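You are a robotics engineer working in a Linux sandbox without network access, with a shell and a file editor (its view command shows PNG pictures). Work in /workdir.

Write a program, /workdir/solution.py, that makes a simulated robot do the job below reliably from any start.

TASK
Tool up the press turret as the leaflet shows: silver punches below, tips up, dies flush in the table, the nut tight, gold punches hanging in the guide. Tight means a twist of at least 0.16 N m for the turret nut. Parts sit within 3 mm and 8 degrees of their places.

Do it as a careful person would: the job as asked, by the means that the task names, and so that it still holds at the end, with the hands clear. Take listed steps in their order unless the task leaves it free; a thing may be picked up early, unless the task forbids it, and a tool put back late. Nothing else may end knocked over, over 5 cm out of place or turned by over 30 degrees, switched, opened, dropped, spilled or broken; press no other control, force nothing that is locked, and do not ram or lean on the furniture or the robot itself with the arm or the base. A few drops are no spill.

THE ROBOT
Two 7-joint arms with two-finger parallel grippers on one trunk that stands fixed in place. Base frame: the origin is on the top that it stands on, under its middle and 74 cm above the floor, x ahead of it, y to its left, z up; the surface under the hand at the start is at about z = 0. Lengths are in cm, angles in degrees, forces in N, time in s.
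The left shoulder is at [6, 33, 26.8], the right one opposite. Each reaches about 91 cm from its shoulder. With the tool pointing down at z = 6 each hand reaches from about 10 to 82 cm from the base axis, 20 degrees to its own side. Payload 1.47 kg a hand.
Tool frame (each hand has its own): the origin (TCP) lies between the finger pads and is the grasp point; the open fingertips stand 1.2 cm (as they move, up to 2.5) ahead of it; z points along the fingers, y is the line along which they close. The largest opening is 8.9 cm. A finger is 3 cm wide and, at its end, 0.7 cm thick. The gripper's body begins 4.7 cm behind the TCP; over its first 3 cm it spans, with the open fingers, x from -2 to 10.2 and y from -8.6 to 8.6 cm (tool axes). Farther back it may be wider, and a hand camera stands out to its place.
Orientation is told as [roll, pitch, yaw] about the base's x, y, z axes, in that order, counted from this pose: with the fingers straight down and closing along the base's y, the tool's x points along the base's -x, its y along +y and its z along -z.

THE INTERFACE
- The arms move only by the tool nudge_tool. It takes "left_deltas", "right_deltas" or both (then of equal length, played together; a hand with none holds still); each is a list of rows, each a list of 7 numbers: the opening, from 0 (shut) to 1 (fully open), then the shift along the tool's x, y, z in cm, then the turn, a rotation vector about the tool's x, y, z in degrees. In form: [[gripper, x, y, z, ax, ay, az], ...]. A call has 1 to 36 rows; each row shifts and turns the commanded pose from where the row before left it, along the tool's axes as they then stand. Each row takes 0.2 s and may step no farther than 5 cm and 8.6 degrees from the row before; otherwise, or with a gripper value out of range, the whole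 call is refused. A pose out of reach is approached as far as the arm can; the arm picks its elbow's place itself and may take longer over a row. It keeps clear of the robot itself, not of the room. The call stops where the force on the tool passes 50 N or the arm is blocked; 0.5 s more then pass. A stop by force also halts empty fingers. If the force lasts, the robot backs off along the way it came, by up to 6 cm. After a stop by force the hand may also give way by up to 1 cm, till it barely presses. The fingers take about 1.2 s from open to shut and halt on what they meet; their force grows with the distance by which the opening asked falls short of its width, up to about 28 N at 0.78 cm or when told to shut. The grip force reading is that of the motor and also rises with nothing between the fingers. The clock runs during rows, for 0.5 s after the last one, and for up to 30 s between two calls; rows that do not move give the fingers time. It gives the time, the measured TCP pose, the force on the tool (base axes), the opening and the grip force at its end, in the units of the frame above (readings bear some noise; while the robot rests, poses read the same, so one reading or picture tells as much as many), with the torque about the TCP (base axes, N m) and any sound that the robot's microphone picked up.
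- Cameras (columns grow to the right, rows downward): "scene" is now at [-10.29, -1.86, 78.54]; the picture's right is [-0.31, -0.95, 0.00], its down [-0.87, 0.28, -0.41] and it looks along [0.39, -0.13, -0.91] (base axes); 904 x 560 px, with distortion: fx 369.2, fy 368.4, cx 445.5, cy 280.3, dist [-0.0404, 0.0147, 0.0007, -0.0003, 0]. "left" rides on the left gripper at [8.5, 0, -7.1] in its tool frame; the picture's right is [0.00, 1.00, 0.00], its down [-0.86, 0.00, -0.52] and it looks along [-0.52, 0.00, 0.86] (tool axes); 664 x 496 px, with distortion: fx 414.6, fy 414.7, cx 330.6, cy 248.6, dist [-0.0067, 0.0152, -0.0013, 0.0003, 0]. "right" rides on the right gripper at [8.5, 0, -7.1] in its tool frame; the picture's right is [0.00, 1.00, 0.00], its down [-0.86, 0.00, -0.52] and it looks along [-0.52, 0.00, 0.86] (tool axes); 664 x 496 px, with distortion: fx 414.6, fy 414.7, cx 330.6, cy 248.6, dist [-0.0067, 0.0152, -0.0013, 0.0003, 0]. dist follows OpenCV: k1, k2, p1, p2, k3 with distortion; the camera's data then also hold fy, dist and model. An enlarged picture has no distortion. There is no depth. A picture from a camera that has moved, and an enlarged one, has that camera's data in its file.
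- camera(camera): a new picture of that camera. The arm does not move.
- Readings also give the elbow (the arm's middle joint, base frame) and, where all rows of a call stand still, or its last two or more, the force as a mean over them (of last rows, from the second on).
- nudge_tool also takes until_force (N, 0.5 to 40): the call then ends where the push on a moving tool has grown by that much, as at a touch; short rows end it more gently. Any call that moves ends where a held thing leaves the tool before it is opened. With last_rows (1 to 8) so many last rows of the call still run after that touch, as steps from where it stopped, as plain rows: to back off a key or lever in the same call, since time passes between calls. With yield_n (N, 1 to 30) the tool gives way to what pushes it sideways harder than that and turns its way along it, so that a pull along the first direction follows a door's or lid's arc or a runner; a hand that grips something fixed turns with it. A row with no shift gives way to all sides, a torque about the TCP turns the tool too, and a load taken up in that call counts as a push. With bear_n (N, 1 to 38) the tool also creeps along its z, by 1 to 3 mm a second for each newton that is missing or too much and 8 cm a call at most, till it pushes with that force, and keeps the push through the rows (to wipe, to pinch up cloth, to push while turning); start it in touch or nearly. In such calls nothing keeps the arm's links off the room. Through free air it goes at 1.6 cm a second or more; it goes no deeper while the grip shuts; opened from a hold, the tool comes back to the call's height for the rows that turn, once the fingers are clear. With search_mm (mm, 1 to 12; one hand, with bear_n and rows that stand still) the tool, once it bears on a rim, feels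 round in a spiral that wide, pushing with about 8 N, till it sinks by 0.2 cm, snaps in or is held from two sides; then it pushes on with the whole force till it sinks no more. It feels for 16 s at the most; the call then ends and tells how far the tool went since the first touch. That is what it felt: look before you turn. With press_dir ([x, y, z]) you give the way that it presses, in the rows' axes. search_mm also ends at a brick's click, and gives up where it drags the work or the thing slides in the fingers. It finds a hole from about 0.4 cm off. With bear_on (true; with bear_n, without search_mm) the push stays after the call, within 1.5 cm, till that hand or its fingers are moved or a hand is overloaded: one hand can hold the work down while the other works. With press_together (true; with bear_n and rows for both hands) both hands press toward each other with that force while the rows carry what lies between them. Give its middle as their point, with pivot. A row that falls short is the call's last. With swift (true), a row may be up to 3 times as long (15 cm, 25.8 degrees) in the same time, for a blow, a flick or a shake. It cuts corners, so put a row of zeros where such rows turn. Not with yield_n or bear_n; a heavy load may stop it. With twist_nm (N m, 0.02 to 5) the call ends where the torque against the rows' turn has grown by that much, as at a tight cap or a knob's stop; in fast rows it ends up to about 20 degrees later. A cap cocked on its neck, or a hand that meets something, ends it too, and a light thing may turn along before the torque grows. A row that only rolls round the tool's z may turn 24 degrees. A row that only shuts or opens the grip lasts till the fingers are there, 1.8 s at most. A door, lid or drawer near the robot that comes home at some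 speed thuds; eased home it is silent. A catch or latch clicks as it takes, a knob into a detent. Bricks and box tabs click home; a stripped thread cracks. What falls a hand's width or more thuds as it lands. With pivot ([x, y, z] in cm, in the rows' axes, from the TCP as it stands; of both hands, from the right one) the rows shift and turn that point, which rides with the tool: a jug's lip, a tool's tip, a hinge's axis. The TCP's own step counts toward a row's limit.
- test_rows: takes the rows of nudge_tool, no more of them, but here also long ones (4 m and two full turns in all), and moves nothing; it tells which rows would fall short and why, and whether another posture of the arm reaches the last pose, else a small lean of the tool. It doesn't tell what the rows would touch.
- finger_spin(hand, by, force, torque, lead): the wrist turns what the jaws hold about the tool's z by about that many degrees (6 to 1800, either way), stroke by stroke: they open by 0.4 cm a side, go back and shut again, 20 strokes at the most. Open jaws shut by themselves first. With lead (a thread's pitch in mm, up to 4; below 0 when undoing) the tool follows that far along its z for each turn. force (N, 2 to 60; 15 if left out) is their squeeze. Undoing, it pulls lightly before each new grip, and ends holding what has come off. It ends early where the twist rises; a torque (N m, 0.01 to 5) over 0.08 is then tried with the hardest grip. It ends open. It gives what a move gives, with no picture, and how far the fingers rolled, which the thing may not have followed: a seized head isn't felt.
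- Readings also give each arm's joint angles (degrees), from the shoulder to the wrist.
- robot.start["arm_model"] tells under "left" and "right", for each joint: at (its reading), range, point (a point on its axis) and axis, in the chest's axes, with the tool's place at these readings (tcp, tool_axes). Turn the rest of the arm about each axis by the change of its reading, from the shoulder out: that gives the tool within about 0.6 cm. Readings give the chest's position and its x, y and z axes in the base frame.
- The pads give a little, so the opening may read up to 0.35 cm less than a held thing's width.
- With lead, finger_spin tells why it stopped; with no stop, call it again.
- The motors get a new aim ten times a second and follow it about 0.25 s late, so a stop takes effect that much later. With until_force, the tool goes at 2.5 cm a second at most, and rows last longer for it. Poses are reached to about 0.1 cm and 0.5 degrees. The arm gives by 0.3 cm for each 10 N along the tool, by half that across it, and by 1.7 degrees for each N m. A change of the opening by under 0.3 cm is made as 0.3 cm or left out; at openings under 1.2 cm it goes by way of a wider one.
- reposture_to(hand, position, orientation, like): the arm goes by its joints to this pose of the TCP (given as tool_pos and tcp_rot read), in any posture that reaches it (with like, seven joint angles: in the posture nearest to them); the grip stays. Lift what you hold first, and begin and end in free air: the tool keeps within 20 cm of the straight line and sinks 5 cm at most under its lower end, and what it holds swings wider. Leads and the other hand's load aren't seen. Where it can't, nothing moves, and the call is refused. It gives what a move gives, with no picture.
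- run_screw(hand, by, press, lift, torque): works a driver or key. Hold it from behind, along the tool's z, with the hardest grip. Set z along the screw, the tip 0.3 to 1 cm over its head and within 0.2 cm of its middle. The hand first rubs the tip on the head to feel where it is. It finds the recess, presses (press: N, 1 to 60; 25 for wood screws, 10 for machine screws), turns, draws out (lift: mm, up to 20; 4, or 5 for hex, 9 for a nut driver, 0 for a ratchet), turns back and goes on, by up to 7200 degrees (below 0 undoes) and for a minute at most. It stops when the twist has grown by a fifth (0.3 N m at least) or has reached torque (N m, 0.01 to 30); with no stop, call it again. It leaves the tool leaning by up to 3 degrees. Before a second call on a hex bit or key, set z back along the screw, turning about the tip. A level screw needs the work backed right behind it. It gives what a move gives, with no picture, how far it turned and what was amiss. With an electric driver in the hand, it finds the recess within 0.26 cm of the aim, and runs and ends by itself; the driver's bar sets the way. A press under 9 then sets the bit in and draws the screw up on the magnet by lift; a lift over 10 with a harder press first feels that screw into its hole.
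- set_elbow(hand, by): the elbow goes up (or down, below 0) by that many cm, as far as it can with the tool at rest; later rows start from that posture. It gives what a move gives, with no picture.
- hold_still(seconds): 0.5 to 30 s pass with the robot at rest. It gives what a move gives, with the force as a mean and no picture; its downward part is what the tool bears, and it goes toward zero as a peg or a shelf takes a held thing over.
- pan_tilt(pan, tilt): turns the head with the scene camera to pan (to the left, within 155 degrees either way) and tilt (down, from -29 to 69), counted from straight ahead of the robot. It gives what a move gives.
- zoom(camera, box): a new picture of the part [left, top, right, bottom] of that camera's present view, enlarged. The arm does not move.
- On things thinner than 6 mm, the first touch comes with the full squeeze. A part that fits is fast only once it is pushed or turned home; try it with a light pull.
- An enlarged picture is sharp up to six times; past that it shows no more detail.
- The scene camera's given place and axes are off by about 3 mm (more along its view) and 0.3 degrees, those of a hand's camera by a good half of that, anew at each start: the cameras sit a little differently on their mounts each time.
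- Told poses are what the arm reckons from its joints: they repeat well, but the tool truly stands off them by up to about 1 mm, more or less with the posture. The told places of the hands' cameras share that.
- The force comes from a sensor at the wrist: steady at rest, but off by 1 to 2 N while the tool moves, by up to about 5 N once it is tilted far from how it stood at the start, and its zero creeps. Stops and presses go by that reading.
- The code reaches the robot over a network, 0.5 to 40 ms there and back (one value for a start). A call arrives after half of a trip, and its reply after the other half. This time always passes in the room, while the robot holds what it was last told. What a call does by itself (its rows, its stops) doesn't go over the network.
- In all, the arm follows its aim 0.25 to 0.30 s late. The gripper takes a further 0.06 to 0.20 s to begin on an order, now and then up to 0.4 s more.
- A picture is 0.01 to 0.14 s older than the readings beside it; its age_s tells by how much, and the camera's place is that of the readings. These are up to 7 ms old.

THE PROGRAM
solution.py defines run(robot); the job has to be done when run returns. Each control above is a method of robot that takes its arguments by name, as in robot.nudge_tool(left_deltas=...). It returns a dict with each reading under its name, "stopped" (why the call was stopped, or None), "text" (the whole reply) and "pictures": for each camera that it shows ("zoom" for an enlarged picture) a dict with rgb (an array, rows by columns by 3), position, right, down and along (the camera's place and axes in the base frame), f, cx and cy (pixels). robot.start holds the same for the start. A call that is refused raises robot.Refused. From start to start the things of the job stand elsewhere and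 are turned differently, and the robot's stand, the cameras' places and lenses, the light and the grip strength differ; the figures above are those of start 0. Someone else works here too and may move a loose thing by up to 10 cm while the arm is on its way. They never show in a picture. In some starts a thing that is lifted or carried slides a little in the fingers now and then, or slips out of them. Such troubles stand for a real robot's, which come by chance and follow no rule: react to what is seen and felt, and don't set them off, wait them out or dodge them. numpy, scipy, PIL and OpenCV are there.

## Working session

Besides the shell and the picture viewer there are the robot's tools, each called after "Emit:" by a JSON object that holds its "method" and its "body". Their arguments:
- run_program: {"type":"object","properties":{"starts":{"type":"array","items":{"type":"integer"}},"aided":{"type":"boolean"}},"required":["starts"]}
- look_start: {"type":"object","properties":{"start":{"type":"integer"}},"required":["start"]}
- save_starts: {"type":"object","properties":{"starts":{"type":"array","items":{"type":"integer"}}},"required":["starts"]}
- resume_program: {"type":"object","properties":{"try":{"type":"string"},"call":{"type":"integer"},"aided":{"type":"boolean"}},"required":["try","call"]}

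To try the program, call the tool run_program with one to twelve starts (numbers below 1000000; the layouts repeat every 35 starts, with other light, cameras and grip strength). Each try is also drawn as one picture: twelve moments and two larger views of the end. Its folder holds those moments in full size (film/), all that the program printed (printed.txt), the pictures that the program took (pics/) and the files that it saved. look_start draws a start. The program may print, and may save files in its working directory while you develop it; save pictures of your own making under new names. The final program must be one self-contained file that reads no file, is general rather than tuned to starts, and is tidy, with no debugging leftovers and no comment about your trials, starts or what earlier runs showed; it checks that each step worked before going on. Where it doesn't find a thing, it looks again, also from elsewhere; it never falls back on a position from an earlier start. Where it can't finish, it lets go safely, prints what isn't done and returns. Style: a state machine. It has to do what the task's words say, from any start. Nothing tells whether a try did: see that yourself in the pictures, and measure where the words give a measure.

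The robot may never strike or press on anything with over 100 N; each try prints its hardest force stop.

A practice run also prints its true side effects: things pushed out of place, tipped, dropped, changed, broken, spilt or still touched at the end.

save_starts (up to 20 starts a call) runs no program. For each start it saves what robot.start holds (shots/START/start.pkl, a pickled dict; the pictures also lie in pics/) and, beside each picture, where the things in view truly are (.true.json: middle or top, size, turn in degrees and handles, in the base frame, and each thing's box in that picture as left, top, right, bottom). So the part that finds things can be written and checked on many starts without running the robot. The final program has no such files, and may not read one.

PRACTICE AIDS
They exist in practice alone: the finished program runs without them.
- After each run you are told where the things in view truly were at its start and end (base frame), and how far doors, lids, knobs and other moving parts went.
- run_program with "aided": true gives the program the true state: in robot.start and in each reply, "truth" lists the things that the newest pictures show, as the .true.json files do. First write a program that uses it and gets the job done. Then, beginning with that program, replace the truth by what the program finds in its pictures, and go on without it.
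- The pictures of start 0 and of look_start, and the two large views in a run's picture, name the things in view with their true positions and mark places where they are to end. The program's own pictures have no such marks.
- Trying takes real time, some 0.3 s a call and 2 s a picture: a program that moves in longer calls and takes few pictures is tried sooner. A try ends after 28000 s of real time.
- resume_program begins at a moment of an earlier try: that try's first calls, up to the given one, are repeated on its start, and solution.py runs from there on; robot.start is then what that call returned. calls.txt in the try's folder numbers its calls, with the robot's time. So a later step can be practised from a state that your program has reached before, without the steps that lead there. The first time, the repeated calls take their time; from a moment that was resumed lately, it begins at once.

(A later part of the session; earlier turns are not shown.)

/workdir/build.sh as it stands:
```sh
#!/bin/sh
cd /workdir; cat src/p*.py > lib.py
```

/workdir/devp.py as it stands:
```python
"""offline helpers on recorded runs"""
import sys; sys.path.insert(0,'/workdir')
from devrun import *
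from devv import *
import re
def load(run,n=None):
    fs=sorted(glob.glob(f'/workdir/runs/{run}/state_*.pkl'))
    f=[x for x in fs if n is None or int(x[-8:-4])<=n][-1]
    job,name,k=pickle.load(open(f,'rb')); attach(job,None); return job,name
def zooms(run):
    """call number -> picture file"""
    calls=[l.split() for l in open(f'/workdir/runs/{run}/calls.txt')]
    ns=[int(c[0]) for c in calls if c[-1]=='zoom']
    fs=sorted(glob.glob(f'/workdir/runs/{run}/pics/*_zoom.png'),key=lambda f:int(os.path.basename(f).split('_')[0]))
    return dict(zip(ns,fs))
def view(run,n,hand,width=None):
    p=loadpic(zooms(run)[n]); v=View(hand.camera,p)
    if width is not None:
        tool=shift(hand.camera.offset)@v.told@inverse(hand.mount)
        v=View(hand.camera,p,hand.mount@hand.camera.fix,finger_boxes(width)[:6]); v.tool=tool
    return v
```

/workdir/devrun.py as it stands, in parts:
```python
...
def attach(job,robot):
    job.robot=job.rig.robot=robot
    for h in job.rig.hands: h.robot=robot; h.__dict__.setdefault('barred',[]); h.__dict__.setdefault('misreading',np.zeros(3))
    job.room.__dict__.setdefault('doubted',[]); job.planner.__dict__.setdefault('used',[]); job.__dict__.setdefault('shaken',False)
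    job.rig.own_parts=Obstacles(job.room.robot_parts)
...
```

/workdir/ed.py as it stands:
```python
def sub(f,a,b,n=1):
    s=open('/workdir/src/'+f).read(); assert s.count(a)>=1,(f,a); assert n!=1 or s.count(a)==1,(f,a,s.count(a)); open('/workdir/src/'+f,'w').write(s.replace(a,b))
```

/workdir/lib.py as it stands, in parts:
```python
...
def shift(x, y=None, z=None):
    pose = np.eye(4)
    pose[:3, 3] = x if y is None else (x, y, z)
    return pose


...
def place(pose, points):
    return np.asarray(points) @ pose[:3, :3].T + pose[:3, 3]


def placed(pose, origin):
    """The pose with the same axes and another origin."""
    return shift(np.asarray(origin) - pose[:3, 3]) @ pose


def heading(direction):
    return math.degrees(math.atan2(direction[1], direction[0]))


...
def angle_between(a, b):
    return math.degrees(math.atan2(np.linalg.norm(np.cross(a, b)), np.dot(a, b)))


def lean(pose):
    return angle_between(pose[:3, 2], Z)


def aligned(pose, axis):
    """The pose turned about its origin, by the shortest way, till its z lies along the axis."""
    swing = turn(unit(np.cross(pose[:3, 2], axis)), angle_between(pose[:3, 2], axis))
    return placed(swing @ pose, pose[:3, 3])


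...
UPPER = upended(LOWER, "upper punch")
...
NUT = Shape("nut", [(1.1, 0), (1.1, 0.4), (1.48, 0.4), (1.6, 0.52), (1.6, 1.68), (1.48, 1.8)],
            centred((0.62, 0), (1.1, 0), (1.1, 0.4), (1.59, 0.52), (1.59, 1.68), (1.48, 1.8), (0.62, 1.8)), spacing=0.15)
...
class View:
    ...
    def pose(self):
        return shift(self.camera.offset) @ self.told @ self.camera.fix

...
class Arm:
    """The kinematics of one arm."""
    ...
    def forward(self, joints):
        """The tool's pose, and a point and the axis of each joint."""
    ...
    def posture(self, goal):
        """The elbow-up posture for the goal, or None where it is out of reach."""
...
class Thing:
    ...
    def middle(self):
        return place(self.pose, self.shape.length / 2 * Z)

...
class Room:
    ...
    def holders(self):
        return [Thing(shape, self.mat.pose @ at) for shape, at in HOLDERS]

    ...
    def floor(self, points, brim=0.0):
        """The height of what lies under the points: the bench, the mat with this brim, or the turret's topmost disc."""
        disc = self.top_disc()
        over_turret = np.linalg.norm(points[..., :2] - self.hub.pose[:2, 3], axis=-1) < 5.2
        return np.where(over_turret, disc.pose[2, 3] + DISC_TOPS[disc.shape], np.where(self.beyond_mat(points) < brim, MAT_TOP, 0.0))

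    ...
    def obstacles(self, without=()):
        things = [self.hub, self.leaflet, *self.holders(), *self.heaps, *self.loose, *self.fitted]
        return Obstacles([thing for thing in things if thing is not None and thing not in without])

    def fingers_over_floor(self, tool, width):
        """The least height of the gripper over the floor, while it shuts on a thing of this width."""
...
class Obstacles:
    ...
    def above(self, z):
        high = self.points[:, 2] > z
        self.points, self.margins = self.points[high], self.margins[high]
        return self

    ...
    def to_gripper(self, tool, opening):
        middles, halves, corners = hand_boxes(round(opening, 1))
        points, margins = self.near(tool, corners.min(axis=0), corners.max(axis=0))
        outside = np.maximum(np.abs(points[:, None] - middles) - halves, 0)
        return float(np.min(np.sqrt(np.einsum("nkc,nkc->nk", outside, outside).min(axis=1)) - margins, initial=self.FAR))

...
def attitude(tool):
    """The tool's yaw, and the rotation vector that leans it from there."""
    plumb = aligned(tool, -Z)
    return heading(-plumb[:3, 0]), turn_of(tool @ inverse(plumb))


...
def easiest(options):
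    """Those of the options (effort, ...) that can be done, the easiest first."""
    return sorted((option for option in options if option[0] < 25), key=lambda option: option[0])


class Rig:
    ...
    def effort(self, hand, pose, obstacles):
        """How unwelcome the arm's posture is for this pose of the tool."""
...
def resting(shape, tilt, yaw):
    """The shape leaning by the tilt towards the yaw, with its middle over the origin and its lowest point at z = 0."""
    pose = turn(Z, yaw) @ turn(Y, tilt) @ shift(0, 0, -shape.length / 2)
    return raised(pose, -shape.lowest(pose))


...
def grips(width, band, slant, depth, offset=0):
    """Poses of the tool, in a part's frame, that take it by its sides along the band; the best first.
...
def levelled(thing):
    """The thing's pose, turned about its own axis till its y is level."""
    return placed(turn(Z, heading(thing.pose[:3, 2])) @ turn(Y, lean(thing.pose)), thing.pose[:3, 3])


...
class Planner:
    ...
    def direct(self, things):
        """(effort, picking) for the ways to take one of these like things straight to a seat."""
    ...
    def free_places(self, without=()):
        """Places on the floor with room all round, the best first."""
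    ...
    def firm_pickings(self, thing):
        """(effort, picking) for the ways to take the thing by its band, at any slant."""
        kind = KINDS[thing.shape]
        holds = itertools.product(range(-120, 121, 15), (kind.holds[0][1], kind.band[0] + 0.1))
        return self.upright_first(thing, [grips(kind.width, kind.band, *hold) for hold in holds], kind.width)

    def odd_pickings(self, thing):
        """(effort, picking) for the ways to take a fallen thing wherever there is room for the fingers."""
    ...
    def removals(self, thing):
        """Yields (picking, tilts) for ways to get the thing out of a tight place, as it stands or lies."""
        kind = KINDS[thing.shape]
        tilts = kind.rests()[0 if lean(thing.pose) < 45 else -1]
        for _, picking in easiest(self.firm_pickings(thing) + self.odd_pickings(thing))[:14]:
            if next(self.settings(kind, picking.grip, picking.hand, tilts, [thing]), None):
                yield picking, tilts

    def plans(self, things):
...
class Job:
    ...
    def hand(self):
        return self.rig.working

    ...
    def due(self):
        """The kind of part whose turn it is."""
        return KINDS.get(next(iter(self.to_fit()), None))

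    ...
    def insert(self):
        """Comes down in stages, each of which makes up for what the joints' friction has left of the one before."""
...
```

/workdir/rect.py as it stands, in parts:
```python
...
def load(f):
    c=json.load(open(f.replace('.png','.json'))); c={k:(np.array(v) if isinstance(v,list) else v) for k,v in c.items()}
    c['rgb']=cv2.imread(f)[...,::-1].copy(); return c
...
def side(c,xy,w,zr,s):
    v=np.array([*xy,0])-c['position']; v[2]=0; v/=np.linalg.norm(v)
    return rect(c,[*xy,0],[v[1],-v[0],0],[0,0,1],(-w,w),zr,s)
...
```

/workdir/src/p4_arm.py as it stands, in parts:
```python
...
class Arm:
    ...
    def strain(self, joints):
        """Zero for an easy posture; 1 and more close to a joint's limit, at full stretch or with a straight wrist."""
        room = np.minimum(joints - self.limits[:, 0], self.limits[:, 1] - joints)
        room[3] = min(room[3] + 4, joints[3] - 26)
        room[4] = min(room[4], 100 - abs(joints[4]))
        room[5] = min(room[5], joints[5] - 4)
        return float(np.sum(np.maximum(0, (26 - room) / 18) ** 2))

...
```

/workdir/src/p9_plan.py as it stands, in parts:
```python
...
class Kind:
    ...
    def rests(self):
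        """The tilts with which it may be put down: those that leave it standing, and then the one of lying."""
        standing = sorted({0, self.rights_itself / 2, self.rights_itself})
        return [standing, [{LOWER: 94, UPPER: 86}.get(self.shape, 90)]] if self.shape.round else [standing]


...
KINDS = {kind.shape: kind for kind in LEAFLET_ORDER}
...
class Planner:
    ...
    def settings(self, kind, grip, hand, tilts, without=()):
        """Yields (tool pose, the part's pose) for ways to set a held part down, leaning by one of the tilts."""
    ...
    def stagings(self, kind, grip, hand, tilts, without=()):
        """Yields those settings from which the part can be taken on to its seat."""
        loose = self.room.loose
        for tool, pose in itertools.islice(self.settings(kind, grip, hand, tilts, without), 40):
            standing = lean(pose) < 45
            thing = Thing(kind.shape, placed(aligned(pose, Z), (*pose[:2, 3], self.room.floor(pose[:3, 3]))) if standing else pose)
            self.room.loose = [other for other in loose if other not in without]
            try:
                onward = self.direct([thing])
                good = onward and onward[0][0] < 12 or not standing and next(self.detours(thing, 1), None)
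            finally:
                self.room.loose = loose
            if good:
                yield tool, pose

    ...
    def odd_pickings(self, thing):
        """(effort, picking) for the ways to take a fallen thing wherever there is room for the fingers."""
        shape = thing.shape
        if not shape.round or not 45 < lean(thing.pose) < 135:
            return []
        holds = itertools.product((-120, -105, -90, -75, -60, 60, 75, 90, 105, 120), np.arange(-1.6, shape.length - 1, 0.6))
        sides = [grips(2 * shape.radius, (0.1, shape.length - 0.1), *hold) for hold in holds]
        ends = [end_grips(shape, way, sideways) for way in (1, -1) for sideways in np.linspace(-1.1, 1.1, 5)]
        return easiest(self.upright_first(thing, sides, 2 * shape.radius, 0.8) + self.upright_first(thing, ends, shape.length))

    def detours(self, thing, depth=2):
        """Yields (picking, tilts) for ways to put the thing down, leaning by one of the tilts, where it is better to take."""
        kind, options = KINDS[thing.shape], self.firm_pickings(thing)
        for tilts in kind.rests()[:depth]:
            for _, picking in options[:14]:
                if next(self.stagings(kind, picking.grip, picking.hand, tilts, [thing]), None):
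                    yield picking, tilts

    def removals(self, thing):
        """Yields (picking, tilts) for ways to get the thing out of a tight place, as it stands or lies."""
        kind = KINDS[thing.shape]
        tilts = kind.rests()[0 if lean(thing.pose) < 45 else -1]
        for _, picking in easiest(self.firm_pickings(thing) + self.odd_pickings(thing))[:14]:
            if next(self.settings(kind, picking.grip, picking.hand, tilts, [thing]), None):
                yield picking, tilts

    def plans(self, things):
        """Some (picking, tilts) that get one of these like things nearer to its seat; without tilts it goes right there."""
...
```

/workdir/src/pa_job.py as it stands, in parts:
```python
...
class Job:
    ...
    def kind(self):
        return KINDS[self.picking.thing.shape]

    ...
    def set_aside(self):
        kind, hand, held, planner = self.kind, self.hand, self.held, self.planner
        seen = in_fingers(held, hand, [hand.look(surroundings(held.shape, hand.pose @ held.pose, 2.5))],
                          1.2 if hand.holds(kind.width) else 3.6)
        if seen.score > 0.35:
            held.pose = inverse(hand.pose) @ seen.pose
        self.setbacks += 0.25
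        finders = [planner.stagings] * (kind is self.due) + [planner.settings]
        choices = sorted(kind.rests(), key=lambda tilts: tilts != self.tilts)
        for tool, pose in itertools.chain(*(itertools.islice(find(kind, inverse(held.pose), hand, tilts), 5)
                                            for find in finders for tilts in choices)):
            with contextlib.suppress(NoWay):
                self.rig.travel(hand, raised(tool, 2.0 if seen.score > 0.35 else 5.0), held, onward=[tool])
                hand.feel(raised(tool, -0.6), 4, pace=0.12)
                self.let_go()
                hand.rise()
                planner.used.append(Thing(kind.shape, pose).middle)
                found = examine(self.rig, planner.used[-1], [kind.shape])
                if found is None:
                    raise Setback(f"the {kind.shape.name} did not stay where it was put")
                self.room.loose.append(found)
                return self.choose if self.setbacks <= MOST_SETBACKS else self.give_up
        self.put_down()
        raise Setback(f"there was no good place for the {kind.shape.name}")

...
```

```bash
cd /workdir && cat > t62.py <<'EOF'
import sys,glob,pickle; sys.path.insert(0,'/workdir')
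from devrun import *
rows=[]
for f in glob.glob('runs/03[579]_*/state_*.pkl'):
    job,name,n=pickle.load(open(f,'rb'))
    h=job.hand
    if h and name in('take','carry','insert'): rows.append((h.joints[3],f[5:],name,h.side,h.pose[:3,3].round(0),job.picking.thing.shape.name))
A=np.array([r[0] for r in rows]); print(len(A),np.percentile(A,[1,5,10,25,50,75,95,99]))
for r in sorted(rows,key=lambda r:r[0])[:16]: print(r)
a=h.arm
for j4 in (0,10,20,26,30,40,50,60,80):
    p=a.forward(np.array([0,0,0,j4,0,80,0.]))[1]; print(j4,np.linalg.norm(p[5]-p[0]).round(1))
EOF
python3 t62.py
```

```text
1009 [ 39.95  57.02  75.   100.2  128.6  145.7  159.4  169.3 ]
(np.float64(26.3), '039_start34/state_0445.pkl', 'take', 'left', array([ 37., -27.,  15.]), 'die table')
(np.float64(34.9), '035_start18/state_0466.pkl', 'take', 'left', array([ 25., -35.,  15.]), 'upper punch')
(np.float64(35.0), '039_start27/state_1145.pkl', 'take', 'left', array([ 25., -42.,  15.]), 'upper punch')
(np.float64(36.4), '039_start32/state_0940.pkl', 'take', 'left', array([ 24., -46.,  14.]), 'upper punch')
(np.float64(36.5), '039_start32/state_0439.pkl', 'take', 'left', array([ 38., -27.,  15.]), 'die table')
(np.float64(37.1), '039_start34/state_1103.pkl', 'take', 'left', array([ 23., -40.,  15.]), 'upper punch')
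(np.float64(37.4), '037_start20/state_0231.pkl', 'take', 'left', array([ 38., -26.,  15.]), 'die table')
(np.float64(38.8), '039_start25/state_0792.pkl', 'take', 'right', array([25., 38., 10.]), 'die')
(np.float64(39.3), '035_start16/state_0474.pkl', 'take', 'left', array([ 29., -33.,  15.]), 'upper punch')
(np.float64(39.7), '039_start32/state_0944.pkl', 'carry', 'left', array([ 24., -46.,   9.]), 'upper punch')
(np.float64(39.9), '037_start27/state_0591.pkl', 'take', 'left', array([ 26., -34.,  15.]), 'upper punch')
(np.float64(40.5), '037_start26/state_0461.pkl', 'take', 'left', array([ 22., -38.,  15.]), 'upper punch')
(np.float64(43.0), '039_start31/state_0483.pkl', 'take', 'right', array([41., 26., 10.]), 'die')
(np.float64(43.6), '039_start27/state_1149.pkl', 'carry', 'left', array([ 25., -41.,  10.]), 'upper punch')
(np.float64(43.6), '035_start10/state_0203.pkl', 'take', 'left', array([ 38., -27.,  15.]), 'die table')
(np.float64(44.0), '039_start27/state_0965.pkl', 'take', 'left', array([ 26., -34.,  15.]), 'upper punch')
0 63.6
10 64.5
20 64.9
26 64.9
30 64.8
40 64.2
50 63.1
60 61.5
80 57.1
```

```bash
cd /workdir && cat > t63.py <<'EOF'
import sys,glob,pickle; sys.path.insert(0,'/workdir')
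from devrun import *
def strain(self, joints, lim):
        room = np.minimum(joints - self.limits[:, 0], self.limits[:, 1] - joints)
        room[3] = min(room[3] + 4, joints[3] - lim)
        room[4] = min(room[4], 100 - abs(joints[4]))
        room[5] = min(room[5], joints[5] - 4)
        return float(np.sum(np.maximum(0, (26 - room) / 18) ** 2))
for f in ['039_start34/state_0437','039_start27/state_1063','035_start18/state_0466','039_start32/state_0940','039_start32/state_0439','039_start25/state_0792','039_start31/state_0483','037_start26/state_0461']:
    job,name,n=pickle.load(open('runs/'+f+'.pkl','rb')); attach(job,None)
    things=[t for t in job.room.loose if t.shape is job.due.shape]
    for lim in (26,48):
        Arm.strain=lambda s,j: strain(s,j,lim)
        o=job.planner.direct(things)
        print(f,lim,[(round(e,1),p.hand.side,p.thing.middle[:2].round(0).tolist(),round(p.hand.arm.posture(p.tool)[3])) for e,p in o[:1]+[x for x in o if x[1].hand is not o[0][1].hand][:1]])
EOF
python3 t63.py
```

```text
039_start34/state_0437 26 [(np.float64(2.3), 'left', [37.0, -27.0], 46), (np.float64(2.8), 'right', [37.0, -27.0], 155)]
039_start34/state_0437 48 [(np.float64(2.7), 'left', [37.0, -27.0], 85), (np.float64(2.8), 'right', [37.0, -27.0], 155)]
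039_start27/state_1063 26 [(np.float64(1.7), 'left', [25.0, -42.0], 42), (np.float64(5.4), 'right', [25.0, -42.0], 171)]
039_start27/state_1063 48 [(np.float64(1.9), 'left', [25.0, -42.0], 74), (np.float64(2.4), 'right', [25.0, -42.0], 153)]
035_start18/state_0466 26 [(np.float64(1.1), 'left', [25.0, -35.0], 50), (np.float64(6.7), 'right', [27.0, -41.0], 175)]
035_start18/state_0466 48 [(np.float64(2.9), 'left', [25.0, -35.0], 50), (np.float64(6.7), 'right', [27.0, -41.0], 175)]
039_start32/state_0940 26 [(np.float64(1.8), 'right', [24.0, -47.0], 161)]
039_start32/state_0940 48 [(np.float64(1.8), 'right', [24.0, -47.0], 161)]
039_start32/state_0439 26 [(np.float64(2.2), 'left', [38.0, -26.0], 54), (np.float64(2.7), 'right', [38.0, -26.0], 149)]
039_start32/state_0439 48 [(np.float64(2.4), 'left', [38.0, -26.0], 78), (np.float64(2.7), 'right', [38.0, -26.0], 149)]
039_start25/state_0792 26 [(np.float64(3.8), 'right', [25.0, 38.0], 40), (np.float64(8.2), 'left', [25.0, 38.0], 170)]
039_start25/state_0792 48 [(np.float64(5.8), 'right', [25.0, 38.0], 53), (np.float64(8.2), 'left', [25.0, 38.0], 170)]
039_start31/state_0483 26 [(np.float64(0.7), 'right', [41.0, 26.0], 43), (np.float64(3.7), 'left', [41.0, 26.0], 149)]
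039_start31/state_0483 48 [(np.float64(0.7), 'right', [41.0, 26.0], 72), (np.float64(3.7), 'left', [41.0, 26.0], 149)]
037_start26/state_0461 26 [(np.float64(1.6), 'left', [21.0, -38.0], 51), (np.float64(2.0), 'right', [27.0, -48.0], 163)]
037_start26/state_0461 48 [(np.float64(2.0), 'right', [27.0, -48.0], 163), (np.float64(2.8), 'left', [21.0, -38.0], 61)]
```

```bash
cd /workdir && python3 - <<'EOF'
import sys; sys.path.insert(0,'/workdir')
from ed import sub
sub('p4_arm.py','joints[3] - 26)','joints[3] - 48)')
EOF
./build.sh && cat t35.py
```

```text
from devp import *
rng=np.random.default_rng(int(sys.argv[1])); N=int(sys.argv[2]); names=sys.argv[3].split(',')
res=collections.Counter()
def first(run):
    for f in sorted(glob.glob(f'/workdir/runs/{run}/state_*.pkl')):
        job,_=load(run,int(f[-8:-4]))
        if job.room.loose: return job
for it in range(N):
    run=rng.choice(['022_start1','022_start4','022_start13','022_start17']); job=first(run); P=job.planner; room=job.room; room.vacant=[]
    dy=rng.choice([0,10,20,30])-(room.hub.pose[1,3]+13)
    for t in (room.hub,room.mat,room.leaflet,*room.loose,*room.heaps): t.pose=shift(0,dy,0)@t.pose
    shape=vars(lib)[rng.choice(names)]; kind=KINDS[shape]
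    for k in LEAFLET_ORDER:
        if k is kind: break
        room.loose=[t for t in room.loose if t.shape is not k.shape]
        for spot in k.spots: room.fitted.append(Thing(k.shape,P.receiver(k).pose@shift(spot+k.seat*Z)))
    mine=[t for t in room.loose if t.shape is shape]; room.loose=[t for t in room.loose if t.shape is not shape]
    # the last of its kind; which station is left follows the usual order
    for spot in P.free_spots(kind)[:-1]: room.fitted.append(Thing(shape,P.receiver(kind).pose@shift(spot+kind.seat*Z)))
    ob=room.obstacles()
    while 1:
        p=mine[rng.integers(len(mine))].middle*(1,1,0)+np.r_[rng.normal(0,4,2),0]
        tilt=kind.rests()[-1][0] if shape is not NUT or rng.random()<.5 else 180
        pose=shift(p+room.floor(p)*Z)@resting(shape,tilt,rng.uniform(0,360))
        if room.floor(p)<1 and abs(room.height_over_floor(shape,pose))<0.1 and ob.to_part(shape,pose)>-0.1 and p[0]<47: break
    th=Thing(shape,pose,0.15); room.loose.append(th); t=time.time(); pl=P.plans([th])
    how='none' if not pl else 'direct' if pl[0][1] is None else ('other ' if pl[0][0].thing is not th else '')+f'via {pl[0][1]} w{pl[0][0].width}'
    res[shape.name,how]+=1
    if how=='none' or time.time()-t>15: print(shape.name,'hub y %.0f'%room.hub.pose[1,3],th.middle-room.hub.pose[:3,3],'tilt',tilt,'dir %.0f'%heading(pose[:3,2]),how,'%.0f s'%(time.time()-t),flush=True)
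for k,v in sorted(res.items()): print(k,v)
```

```bash
cd /workdir && (timeout 560 python3 t35.py 101 45 LOWER,UPPER,DIE,NUT > tmp/a48.txt 2>&1 &) ; mkdir -p /tmp/old && sed 's/joints\[3\] - 48)/joints[3] - 26)/' lib.py > /tmp/old/lib.py && cp devp.py devv.py devh.py devrun.py t35.py /tmp/old/ && cd /tmp/old && sed -i "s#sys.path.insert(0,'/workdir')#pass#" dev*.py && timeout 560 python3 t35.py 101 45 LOWER,UPPER,DIE,NUT > /workdir/tmp/a26.txt 2>&1; sleep 15; cd /workdir; echo 48; cat tmp/a48.txt; echo 26; cat tmp/a26.txt
```

```text
48
nut hub y -3 [14.6   5.23  1.6 ] tilt 90 dir -91 via [90] w3.2 27 s
lower punch hub y 7 [-7.01 12.63  0.79] tilt 94 dir 130 via [94] w1.4 47 s
lower punch hub y 17 [-3.16 40.06 -0.01] tilt 94 dir 86 via [94] w1.4 29 s
nut hub y -3 [ 9.73 -5.88  0.9 ] tilt 180 dir 30 none 1 s
lower punch hub y 7 [-8.21 -9.21  0.79] tilt 94 dir 139 via [94] w1.4 65 s
upper punch hub y 7 [  5.71 -24.96   0.79] tilt 86 dir 100 none 2 s
('die', 'via [0, 12.5, 25] w2.4') 11
('die', 'via [90] w1.80003') 1
('lower punch', 'direct') 6
('lower punch', 'via [94] w1.4') 6
('lower punch', 'via [94] w1.9') 1
('nut', 'none') 1
('nut', 'other via [0] w1.9') 1
('nut', 'via [0, 10.0, 20] w3.2') 5
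('nut', 'via [90] w1.8000500000000001') 1
('nut', 'via [90] w3.2') 3
('upper punch', 'direct') 6
('upper punch', 'none') 1
('upper punch', 'via [86] w1.9') 1
('upper punch', 'via [86] w6.8001') 1
26
nut hub y -3 [14.6   5.23  1.6 ] tilt 90 dir -91 via [90] w3.2 27 s
lower punch hub y 7 [-7.01 12.63  0.79] tilt 94 dir 130 via [94] w1.4 46 s
lower punch hub y 17 [-3.16 40.06 -0.01] tilt 94 dir 86 via [94] w1.4 29 s
nut hub y -3 [ 9.73 -5.88  0.9 ] tilt 180 dir 30 none 1 s
lower punch hub y 7 [-8.21 -9.21  0.79] tilt 94 dir 139 via [94] w1.4 65 s
upper punch hub y 7 [  5.71 -24.96   0.79] tilt 86 dir 100 none 2 s
('die', 'via [0, 12.5, 25] w2.4') 11
('die', 'via [90] w1.80003') 1
('lower punch', 'direct') 6
('lower punch', 'via [94] w1.4') 6
('lower punch', 'via [94] w1.9') 1
('nut', 'none') 1
('nut', 'other via [0] w1.9') 1
('nut', 'via [0, 10.0, 20] w3.2') 6
('nut', 'via [90] w1.8000500000000001') 1
('nut', 'via [90] w3.2') 2
('upper punch', 'direct') 6
('upper punch', 'none') 1
('upper punch', 'via [86] w1.9') 1
('upper punch', 'via [86] w6.8001') 1
```

```bash
cd /workdir && mkdir -p bak/src_11 && cp src/* bak/src_11/ && sed -e "s/t=time.time(); pl=P.plans(\[th\])/t=time.time(); hit=np.abs(th.middle-room.hub.pose[:3,3]-np.array([[9.73,-5.88,.9],[5.71,-24.96,.79]])).max(axis=1).min()<.02; pickle.dump((job,th),open(f'tmp\/none_{shape.name[:3]}.pkl','wb')) if hit else 0; pl=[]/" t35.py > t64.py && python3 t64.py 101 45 LOWER,UPPER,DIE,NUT >/dev/null; cat > t65.py <<'EOF'
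from devp import *
for n in ('nut','upp'):
    job,th=pickle.load(open(f'tmp/none_{n}.pkl','rb')); P=job.planner; room=job.room
    print(th.shape.name,th.middle,lean(th.pose),heading(th.pose[:3,2]),'mat',room.mat.pose[:3,3])
    for o in (room.hub,*room.holders(),*room.loose):
        g=o.gap(place(th.pose,th.shape.skin)).min()
        if o is not th and g<5: print('   near',o.shape.name,o.middle,'%.2f'%g)
    print('   firm',[(round(e,1),p.hand.side) for e,p in P.firm_pickings(th)][:6],'odd',[(round(e,1),p.hand.side) for e,p in P.odd_pickings(th)][:6])
EOF
python3 t65.py
```

```text
nut [35.21 -8.88  1.7 ] 180.0 29.65063190564848 mat [30.03 -3.02  0.81]
   near hub [25.48 -3.   10.1 ] 4.17
   firm [] odd []
upper punch [ 31.19 -17.96   1.59] 86.0 100.4131366194499 mat [30.03  6.98  0.81]
   near tube [ 28.85 -13.52   2.61] 0.50
   near tube [ 28.86 -18.52   2.61] 0.68
   near tube [ 28.86 -23.52   2.61] 2.34
   firm [] odd []
```

```bash
cd /workdir && python3 - <<'EOF'
import sys; sys.path.insert(0,'/workdir')
from ed import sub
sub('p9_plan.py','''        if not shape.round or not 45 < lean(thing.pose) < 135:
            return []
        holds = itertools.product((-120, -105, -90, -75, -60, 60, 75, 90, 105, 120), np.arange(-1.6, shape.length - 1, 0.6))
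''','''        if not shape.round or lean(thing.pose) < 45:
            return []
        holds = itertools.product((-120, -105, -90, -75, -60, 60, 75, 90, 105, 120), np.arange(-1.6, shape.length - 1, 0.6))
        if lean(thing.pose) > 135:
            holds = itertools.product((-165, 165, 180), [min(2.5, shape.length - 0.6)])
''')
sub('p9_plan.py','''        tilts = kind.rests()[0 if lean(thing.pose) < 45 else -1]
''','''        tilts = [180] if lean(thing.pose) > 135 else kind.rests()[0 if lean(thing.pose) < 45 else -1]
''')
sub('pa_job.py','''        choices = sorted(kind.rests(), key=lambda tilts: tilts != self.tilts)
''','''        choices = [self.tilts] * bool(self.tilts) + [tilts for tilts in kind.rests() if tilts != self.tilts]
''')
EOF
./build.sh; cat >> t65.py <<'EOF'
    t=time.time(); pl=P.plans([th]); print('   plans',[(p.hand.side,round(angle_between(p.tool[:3,2],-Z)),ti) for p,ti in pl],time.time()-t)
    if pl:
        p,ti=pl[0]; kind=KINDS[th.shape]; room.loose.remove(th)
        for find in (P.stagings,P.settings):
            for tilts in [ti]+kind.rests(): 
                r=next(find(kind,p.grip,p.hand,tilts),None); print('    ',find.__name__,tilts,r and (r[1][:3,3],lean(r[1])))
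        r=next(P.settings(kind,p.grip,p.hand,ti)); t2=Thing(th.shape,r[1]); room.loose.append(t2)
        print('   next',[(p.hand.side,round(angle_between(p.tool[:3,2],-Z)),ti) for p,ti in P.plans([t2])])
EOF
python3 t65.py
```

```text
nut [35.21 -8.88  1.7 ] 180.0 29.65063190564848 mat [30.03 -3.02  0.81]
   near hub [25.48 -3.   10.1 ] 4.17
   firm [] odd []
   plans [] 0.8931572437286377
upper punch [ 31.19 -17.96   1.59] 86.0 100.4131366194499 mat [30.03  6.98  0.81]
   near tube [ 28.85 -13.52   2.61] 0.50
   near tube [ 28.86 -18.52   2.61] 0.68
   near tube [ 28.86 -23.52   2.61] 2.34
   firm [] odd []
   plans [] 1.5275816917419434
```

```bash
cd /workdir && cat > t66.py <<'EOF'
from devp import *
job,th=pickle.load(open(f'tmp/none_nut.pkl','rb')); P=job.planner; room=job.room
for slant in (180,165,-165):
    g=grips(3.2,(0.1,1.7),slant,1.2); print(slant,len(g))
    if g:
        tool=levelled(th)@g[0]; print(tool[:3,3],angle_between(tool[:3,2],-Z),room.fingers_over_floor(tool,3.2), room.obstacles([th]).above(.9).to_gripper(tool,5.2))
EOF
python3 t66.py
```

```text
180 17
[35.21 -8.88  3.88] 2.1050127895604626e-14 -0.9184919314640734 -0.04863319545984268
165 18
[34.65 -9.2   3.41] 15.000000000000027 -8.884016857411828 -0.15000000596046448
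-165 18
[35.76 -8.56  3.41] 15.000000000000002 -0.1764070899619179 1.6782288551330566
```

```bash
cd /workdir && cat >> t66.py <<'EOF'
g=grips(3.2,(0.1,1.7),180,1.2); ob=room.obstacles([th]).above(.9)
for spin in SPINS[::4]:
    tool=levelled(th)@spin@g[0]; print(round(attitude(tool)[0]),'%.2f %.2f'%(room.fingers_over_floor(tool,3.2), ob.to_gripper(tool,5.2)),[round(job.rig.effort(h,tool,ob),1) for h in job.rig.hands])
print([(o.shape.name,o.middle.round(1)) for o in room.fitted if o.shape in DISC_TOPS], room.floor(th.middle))
EOF
python3 t66.py
```

```text
180 17
[35.21 -8.88  3.88] 2.1050127895604626e-14 -0.9184919314640734 -0.04863319545984268
165 18
[34.65 -9.2   3.41] 15.000000000000027 -8.884016857411828 -0.15000000596046448
-165 18
[35.76 -8.56  3.41] 15.000000000000002 -0.1764070899619179 1.6782288551330566
30 -0.92 -0.05 [np.float64(0.2), np.float64(1.7)]
0 -5.52 -0.10 [np.float64(0.2), np.float64(0.3)]
-30 -5.52 -0.10 [np.float64(0.4), np.float64(0.2)]
-60 -5.52 -0.10 [np.float64(2.4), np.float64(0.2)]
-90 -0.92 -0.01 [np.float64(0.2), np.float64(0.2)]
-120 -8.10 -0.10 [np.float64(0.2), np.float64(0.2)]
-150 -0.92 -0.02 [np.float64(0.2), np.float64(0.2)]
180 -3.82 -0.10 [np.float64(0.2), np.float64(0.2)]
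150 0.60 0.07 [np.float64(0.2), np.float64(0.2)]
120 -3.82 -0.10 [np.float64(0.2), np.float64(0.2)]
90 -0.92 -0.07 [np.float64(0.2), np.float64(0.2)]
60 -8.10 -0.10 [np.float64(0.2), np.float64(0.6)]
[('die table', array([25.5, -3. , 10.2])), ('punch guide', array([25.5, -3. , 15.6]))] 0.8
```

```bash
cd /workdir && python3 - <<'EOF'
import sys; sys.path.insert(0,'/workdir')
from ed import sub
sub('p9_plan.py','''            holds = itertools.product((-165, 165, 180), [min(2.5, shape.length - 0.6)])
''','''            holds = [(180 + off, min(2.5, shape.length - 0.3) - 0.05 * abs(off)) for off in range(-30, 31, 15)]
''')
EOF
./build.sh; python3 t65.py
```

```text
nut [35.21 -8.88  1.7 ] 180.0 29.65063190564848 mat [30.03 -3.02  0.81]
   near hub [25.48 -3.   10.1 ] 4.17
   firm [] odd [(np.float64(0.6), 'left'), (np.float64(0.7), 'left'), (np.float64(1.0), 'left'), (np.float64(1.0), 'left'), (np.float64(1.0), 'right'), (np.float64(1.0), 'right')]
   plans [('left', 15, [180]), ('left', 15, [180]), ('left', 30, [180])] 1.5960521697998047
     stagings [180] None
     stagings [0, 10.0, 20] None
     stagings [90] None
     settings [180] (array([39.04, -9.01,  2.6 ]), 180.0)
     settings [0, 10.0, 20] None
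     settings [90] None
   next [('left', 15, [180]), ('left', 15, [180]), ('right', 0, [180])]
upper punch [ 31.19 -17.96   1.59] 86.0 100.4131366194499 mat [30.03  6.98  0.81]
   near tube [ 28.85 -13.52   2.61] 0.50
   near tube [ 28.86 -18.52   2.61] 0.68
   near tube [ 28.86 -23.52   2.61] 2.34
   firm [] odd []
   plans [] 2.009059429168701
```

```bash
cd /workdir && python3 - <<'EOF'
import sys; sys.path.insert(0,'/workdir')
from ed import sub
sub('p9_plan.py','''not standing and next(self.detours(thing, 1), None)''','''not standing and next(self.detours(thing, 1 + (lean(pose) > 135)), None)''')
EOF
./build.sh; time python3 t65.py
```

```text
nut [35.21 -8.88  1.7 ] 180.0 29.65063190564848 mat [30.03 -3.02  0.81]
   near hub [25.48 -3.   10.1 ] 4.17
   firm [] odd [(np.float64(0.6), 'left'), (np.float64(0.7), 'left'), (np.float64(1.0), 'left'), (np.float64(1.0), 'left'), (np.float64(1.0), 'right'), (np.float64(1.0), 'right')]
   plans [('left', 15, [180]), ('left', 15, [180]), ('left', 30, [180])] 1.7538013458251953
     stagings [180] None
     stagings [0, 10.0, 20] None
     stagings [90] None
     settings [180] (array([39.04, -9.01,  2.6 ]), 180.0)
     settings [0, 10.0, 20] None
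     settings [90] None
   next [('left', 15, [180]), ('left', 15, [180]), ('right', 0, [180])]
upper punch [ 31.19 -17.96   1.59] 86.0 100.4131366194499 mat [30.03  6.98  0.81]
   near tube [ 28.85 -13.52   2.61] 0.50
   near tube [ 28.86 -18.52   2.61] 0.68
   near tube [ 28.86 -23.52   2.61] 2.34
   firm [] odd []
   plans [] 1.7351455688476562
real	0m24.114s
user	0m23.367s
sys	0m0.057s
```

```bash
cd /workdir && cat > t67.py <<'EOF'
from devp import *
job,th=pickle.load(open(f'tmp/none_nut.pkl','rb')); P=job.planner; room=job.room; kind=KINDS[NUT]
room.loose.remove(th)
print([(o.shape.name,o.middle.round(0)) for o in room.loose])
for spot in P.free_places()[:14]:
    t=Thing(NUT,shift(spot)@resting(NUT,180,0)); room.loose.append(t)
    f=P.firm_pickings(t); t0=time.time()
    print(spot.round(1),[(round(e,1),p.hand.side[0],round(angle_between(p.tool[:3,2],-Z))) for e,p in f][:4], [ti for p,ti in itertools.islice(P.detours(t),1)],'%.0f s'%(time.time()-t0))
    room.loose.remove(t)
for slant in (105,120,135):
  for d in (0.55,0.62,0.0,-0.6,-1.0):
    g=grips(3.2,kind.band,slant,d); t=Thing(NUT,shift(35,15,.8)@resting(NUT,180,0))
    print(slant,d,len(g),[round(room.fingers_over_floor(levelled(t)@x,3.2),2) for x in g][:8])
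EOF
python3 t67.py
```

```text
[('upper punch', array([ 25., -15.,   4.])), ('upper punch', array([36.,  4.,  4.])), ('upper punch', array([ 25., -23.,   4.])), ('upper punch', array([ 29., -28.,   5.])), ('upper punch', array([ 25., -40.,   1.]))]
[39.  -9.   0.8] [] [] 0 s
[ 39.  -12.    0.8] [] [] 0 s
[39.  15.   0.8] [] [] 0 s
[ 39.  -15.    0.8] [] [] 0 s
[ 39.  -18.    0.8] [] [] 0 s
[39.  18.   0.8] [] [] 0 s
[39.  21.   0.8] [] [] 0 s
[ 39.1 -21.    0.8] [] [] 0 s
[39.  -6.   0.8] [] [] 0 s
[39.  24.   0.8] [] [] 0 s
[ 39.1 -24.    0.8] [] [] 0 s
[ 39.1 -27.    0.8] [] [] 0 s
[39.  27.   0.8] [] [] 0 s
[ 39.1 -30.    0.8] [] [] 0 s
105 0.55 17 [-7.85, -7.85, -7.85, -7.85, -7.85, -7.85, -7.85, -7.85]
105 0.62 17 [-7.92, -7.92, -7.92, -7.92, -7.92, -7.92, -7.92, -7.92]
105 0.0 16 [-7.3, -7.3, -7.3, -7.3, -7.3, -7.3, -7.3, -7.3]
105 -0.6 15 [-6.7, -6.7, -6.7, -6.7, -6.7, -6.7, -6.7, -6.7]
105 -1.0 14 [-6.3, -6.3, -6.3, -6.3, -6.3, -6.3, -6.3, -6.3]
120 0.55 18 [-4.53, -4.53, -4.53, -4.53, -4.53, -4.53, -4.53, -4.53]
120 0.62 18 [-4.6, -4.6, -4.6, -4.6, -4.6, -4.6, -4.6, -4.6]
120 0.0 16 [-3.98, -3.98, -3.98, -3.98, -3.98, -3.98, -3.98, -3.98]
120 -0.6 10 [-3.38, -3.38, -3.38, -3.38, -3.38, -3.38, -3.38, -3.38]
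120 -1.0 4 [-2.98, -2.98, -2.98, -2.98]
135 0.55 18 [-0.87, -0.87, -0.87, -0.87, -0.87, -0.87, -0.87, -0.87]
135 0.62 19 [-0.94, -0.94, -0.94, -0.94, -0.94, -0.94, -0.94, -0.94]
135 0.0 11 [-0.32, -0.32, -0.32, -0.32, -0.32, -0.32, -0.32, -0.32]
135 -0.6 3 [0.28, 0.28, 0.28]
135 -1.0 0 []
```

```bash
cd /workdir && python3 - <<'EOF'
import sys; sys.path.insert(0,'/workdir')
from ed import sub
sub('p9_plan.py','''not standing and next(self.detours(thing, 1 + (lean(pose) > 135)), None)''','''not standing and next(self.detours(thing, 1), None)''')
sub('p9_plan.py','''            holds = [(180 + off, min(2.5, shape.length - 0.3) - 0.05 * abs(off)) for off in range(-30, 31, 15)]
''','''            holds = [(180 + off, min(4.0, shape.length - 0.3) - 0.047 * abs(off)) for off in range(-45, 46, 15)]
''')
sub('p9_plan.py','''        """Yields (picking, tilts) for ways to get the thing out of a tight place, as it stands or lies."""
        kind = KINDS[thing.shape]
        tilts = [180] if lean(thing.pose) > 135 else kind.rests()[0 if lean(thing.pose) < 45 else -1]
        for _, picking in easiest(self.firm_pickings(thing) + self.odd_pickings(thing))[:14]:
            if next(self.settings(kind, picking.grip, picking.hand, tilts, [thing]), None):
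                yield picking, tilts
''','''        """Yields (picking, tilts) for ways to get the thing out of a tight place, or from standing upside down to lying."""
        kind, tilt = KINDS[thing.shape], lean(thing.pose)
        rests = [kind.rests()[0 if tilt < 45 else -1]] + [[180]] * (tilt > 135)
        for tilts, (_, picking) in itertools.product(rests, easiest(self.firm_pickings(thing) + self.odd_pickings(thing))[:14]):
            if next(self.settings(kind, picking.grip, picking.hand, tilts, [thing]), None):
                yield picking, tilts
''')
EOF
./build.sh; grep -n "def lean" -A3 lib.py; cat > t68.py <<'EOF'
from devp import *
job,th=pickle.load(open(f'tmp/none_nut.pkl','rb')); P=job.planner; room=job.room
room.loose.remove(th)
def chain(t):
    kind=KINDS[t.shape]; P.used=[]
    for _ in range(6):
        room.loose.append(t); t0=time.time(); pl=P.plans([t]); room.loose.remove(t)
        if not pl: print('    none'); return
        p,ti=pl[0]; print('   ',t.shape.name,t.middle.round(1),'lean %.0f'%lean(t.pose),p.hand.side,'hand tilt %.0f'%angle_between(p.tool[:3,2],-Z),ti,'%.0f s'%(time.time()-t0))
        if ti is None or p.thing is not t: return
        ch=[ti]+[x for x in kind.rests() if x!=ti]
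        tool,pose=next(itertools.chain(*(f(kind,p.grip,p.hand,x) for f in (P.stagings,P.settings) for x in ch)))
        if lean(pose)<45: pose=placed(aligned(pose,Z),(*pose[:2,3],room.floor(pose[:3,3])))
        t=Thing(t.shape,pose); P.used.append(t.middle)
for t in (th,Thing(NUT,shift(36,15,.8)@resting(NUT,180,0)),Thing(NUT,shift(22,12,.8)@resting(NUT,180,0)),Thing(UPPER,shift(36,15,.8)@resting(UPPER,180,0)),Thing(UPPER,shift(35,-9,.8)@resting(UPPER,180,0))):
    print('--'); chain(t)
EOF
python3 t68.py
```

```text
79:def lean(pose):
80-    return angle_between(pose[:3, 2], Z)
81-
82-
Still running in the background as job /tmp/bash_jobs.1000/c0c0d3850ced (pid 4267).
```

```bash
cat /tmp/bash_jobs.1000/c0c0d3850ced/stdout; kill -- -$(cat /tmp/bash_jobs.1000/c0c0d3850ced/pid); cd /workdir; timeout 200 python3 -u t68.py
```

```text
79:def lean(pose):
80-    return angle_between(pose[:3, 2], Z)
81-
82-
--
    nut [35.2 -8.9  1.7] lean 180 left hand tilt 45 [90] 2 s
    nut [39.  -9.   2.4] lean 90 left hand tilt 15 [0, 10.0, 20] 5 s
    nut [39.2 -8.7  1.7] lean 0 left hand tilt 0 None 0 s
--
    nut [36.  15.   1.7] lean 180 left hand tilt 30 [90] 2 s
    nut [39.  15.   2.4] lean 90 left hand tilt 15 [0, 10.0, 20] 5 s
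    nut [39.2 -8.7  1.7] lean 0 left hand tilt 0 None 0 s
--
    nut [22.  12.   1.7] lean 180 left hand tilt 30 [90] 2 s
    nut [39.  15.   2.4] lean 90 left hand tilt 15 [0, 10.0, 20] 5 s
    nut [39.2 -8.7  1.7] lean 0 left hand tilt 0 None 0 s
--
    upper punch [36.  15.   4.2] lean 180 left hand tilt 0 [180] 5 s
    upper punch [39.  -9.   4.2] lean 180 right hand tilt 0 [180] 5 s
```

```bash
cd /workdir && python3 - <<'EOF'
import sys; sys.path.insert(0,'/workdir')
from ed import sub
sub('p9_plan.py','''min(4.0, shape.length - 0.3) - 0.047 * abs(off))''','''(5.6 if shape is UPPER else 1.5) - 0.047 * abs(off))''')
EOF
./build.sh; sed -i 's/^for t in (th,Thing(NUT,shift(36,15,.8)@resting(NUT,180,0)),Thing(NUT,shift(22,12,.8)@resting(NUT,180,0)),/for t in (th,/' t68.py; timeout 300 python3 -u t68.py
```

```text
--
    nut [35.2 -8.9  1.7] lean 180 left hand tilt 45 [90] 2 s
    nut [39.  -9.   2.4] lean 90 left hand tilt 15 [0, 10.0, 20] 4 s
    nut [39.2 -8.7  1.7] lean 0 left hand tilt 0 None 0 s
--
    upper punch [36.  15.   4.2] lean 180 left hand tilt 45 [86] 5 s
    upper punch [39.  -9.   1.6] lean 86 left hand tilt 36 None 1 s
--
    upper punch [35.  -9.   4.2] lean 180 left hand tilt 45 [86] 4 s
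    upper punch [39.  -9.   1.6] lean 86 left hand tilt 36 None 1 s
```

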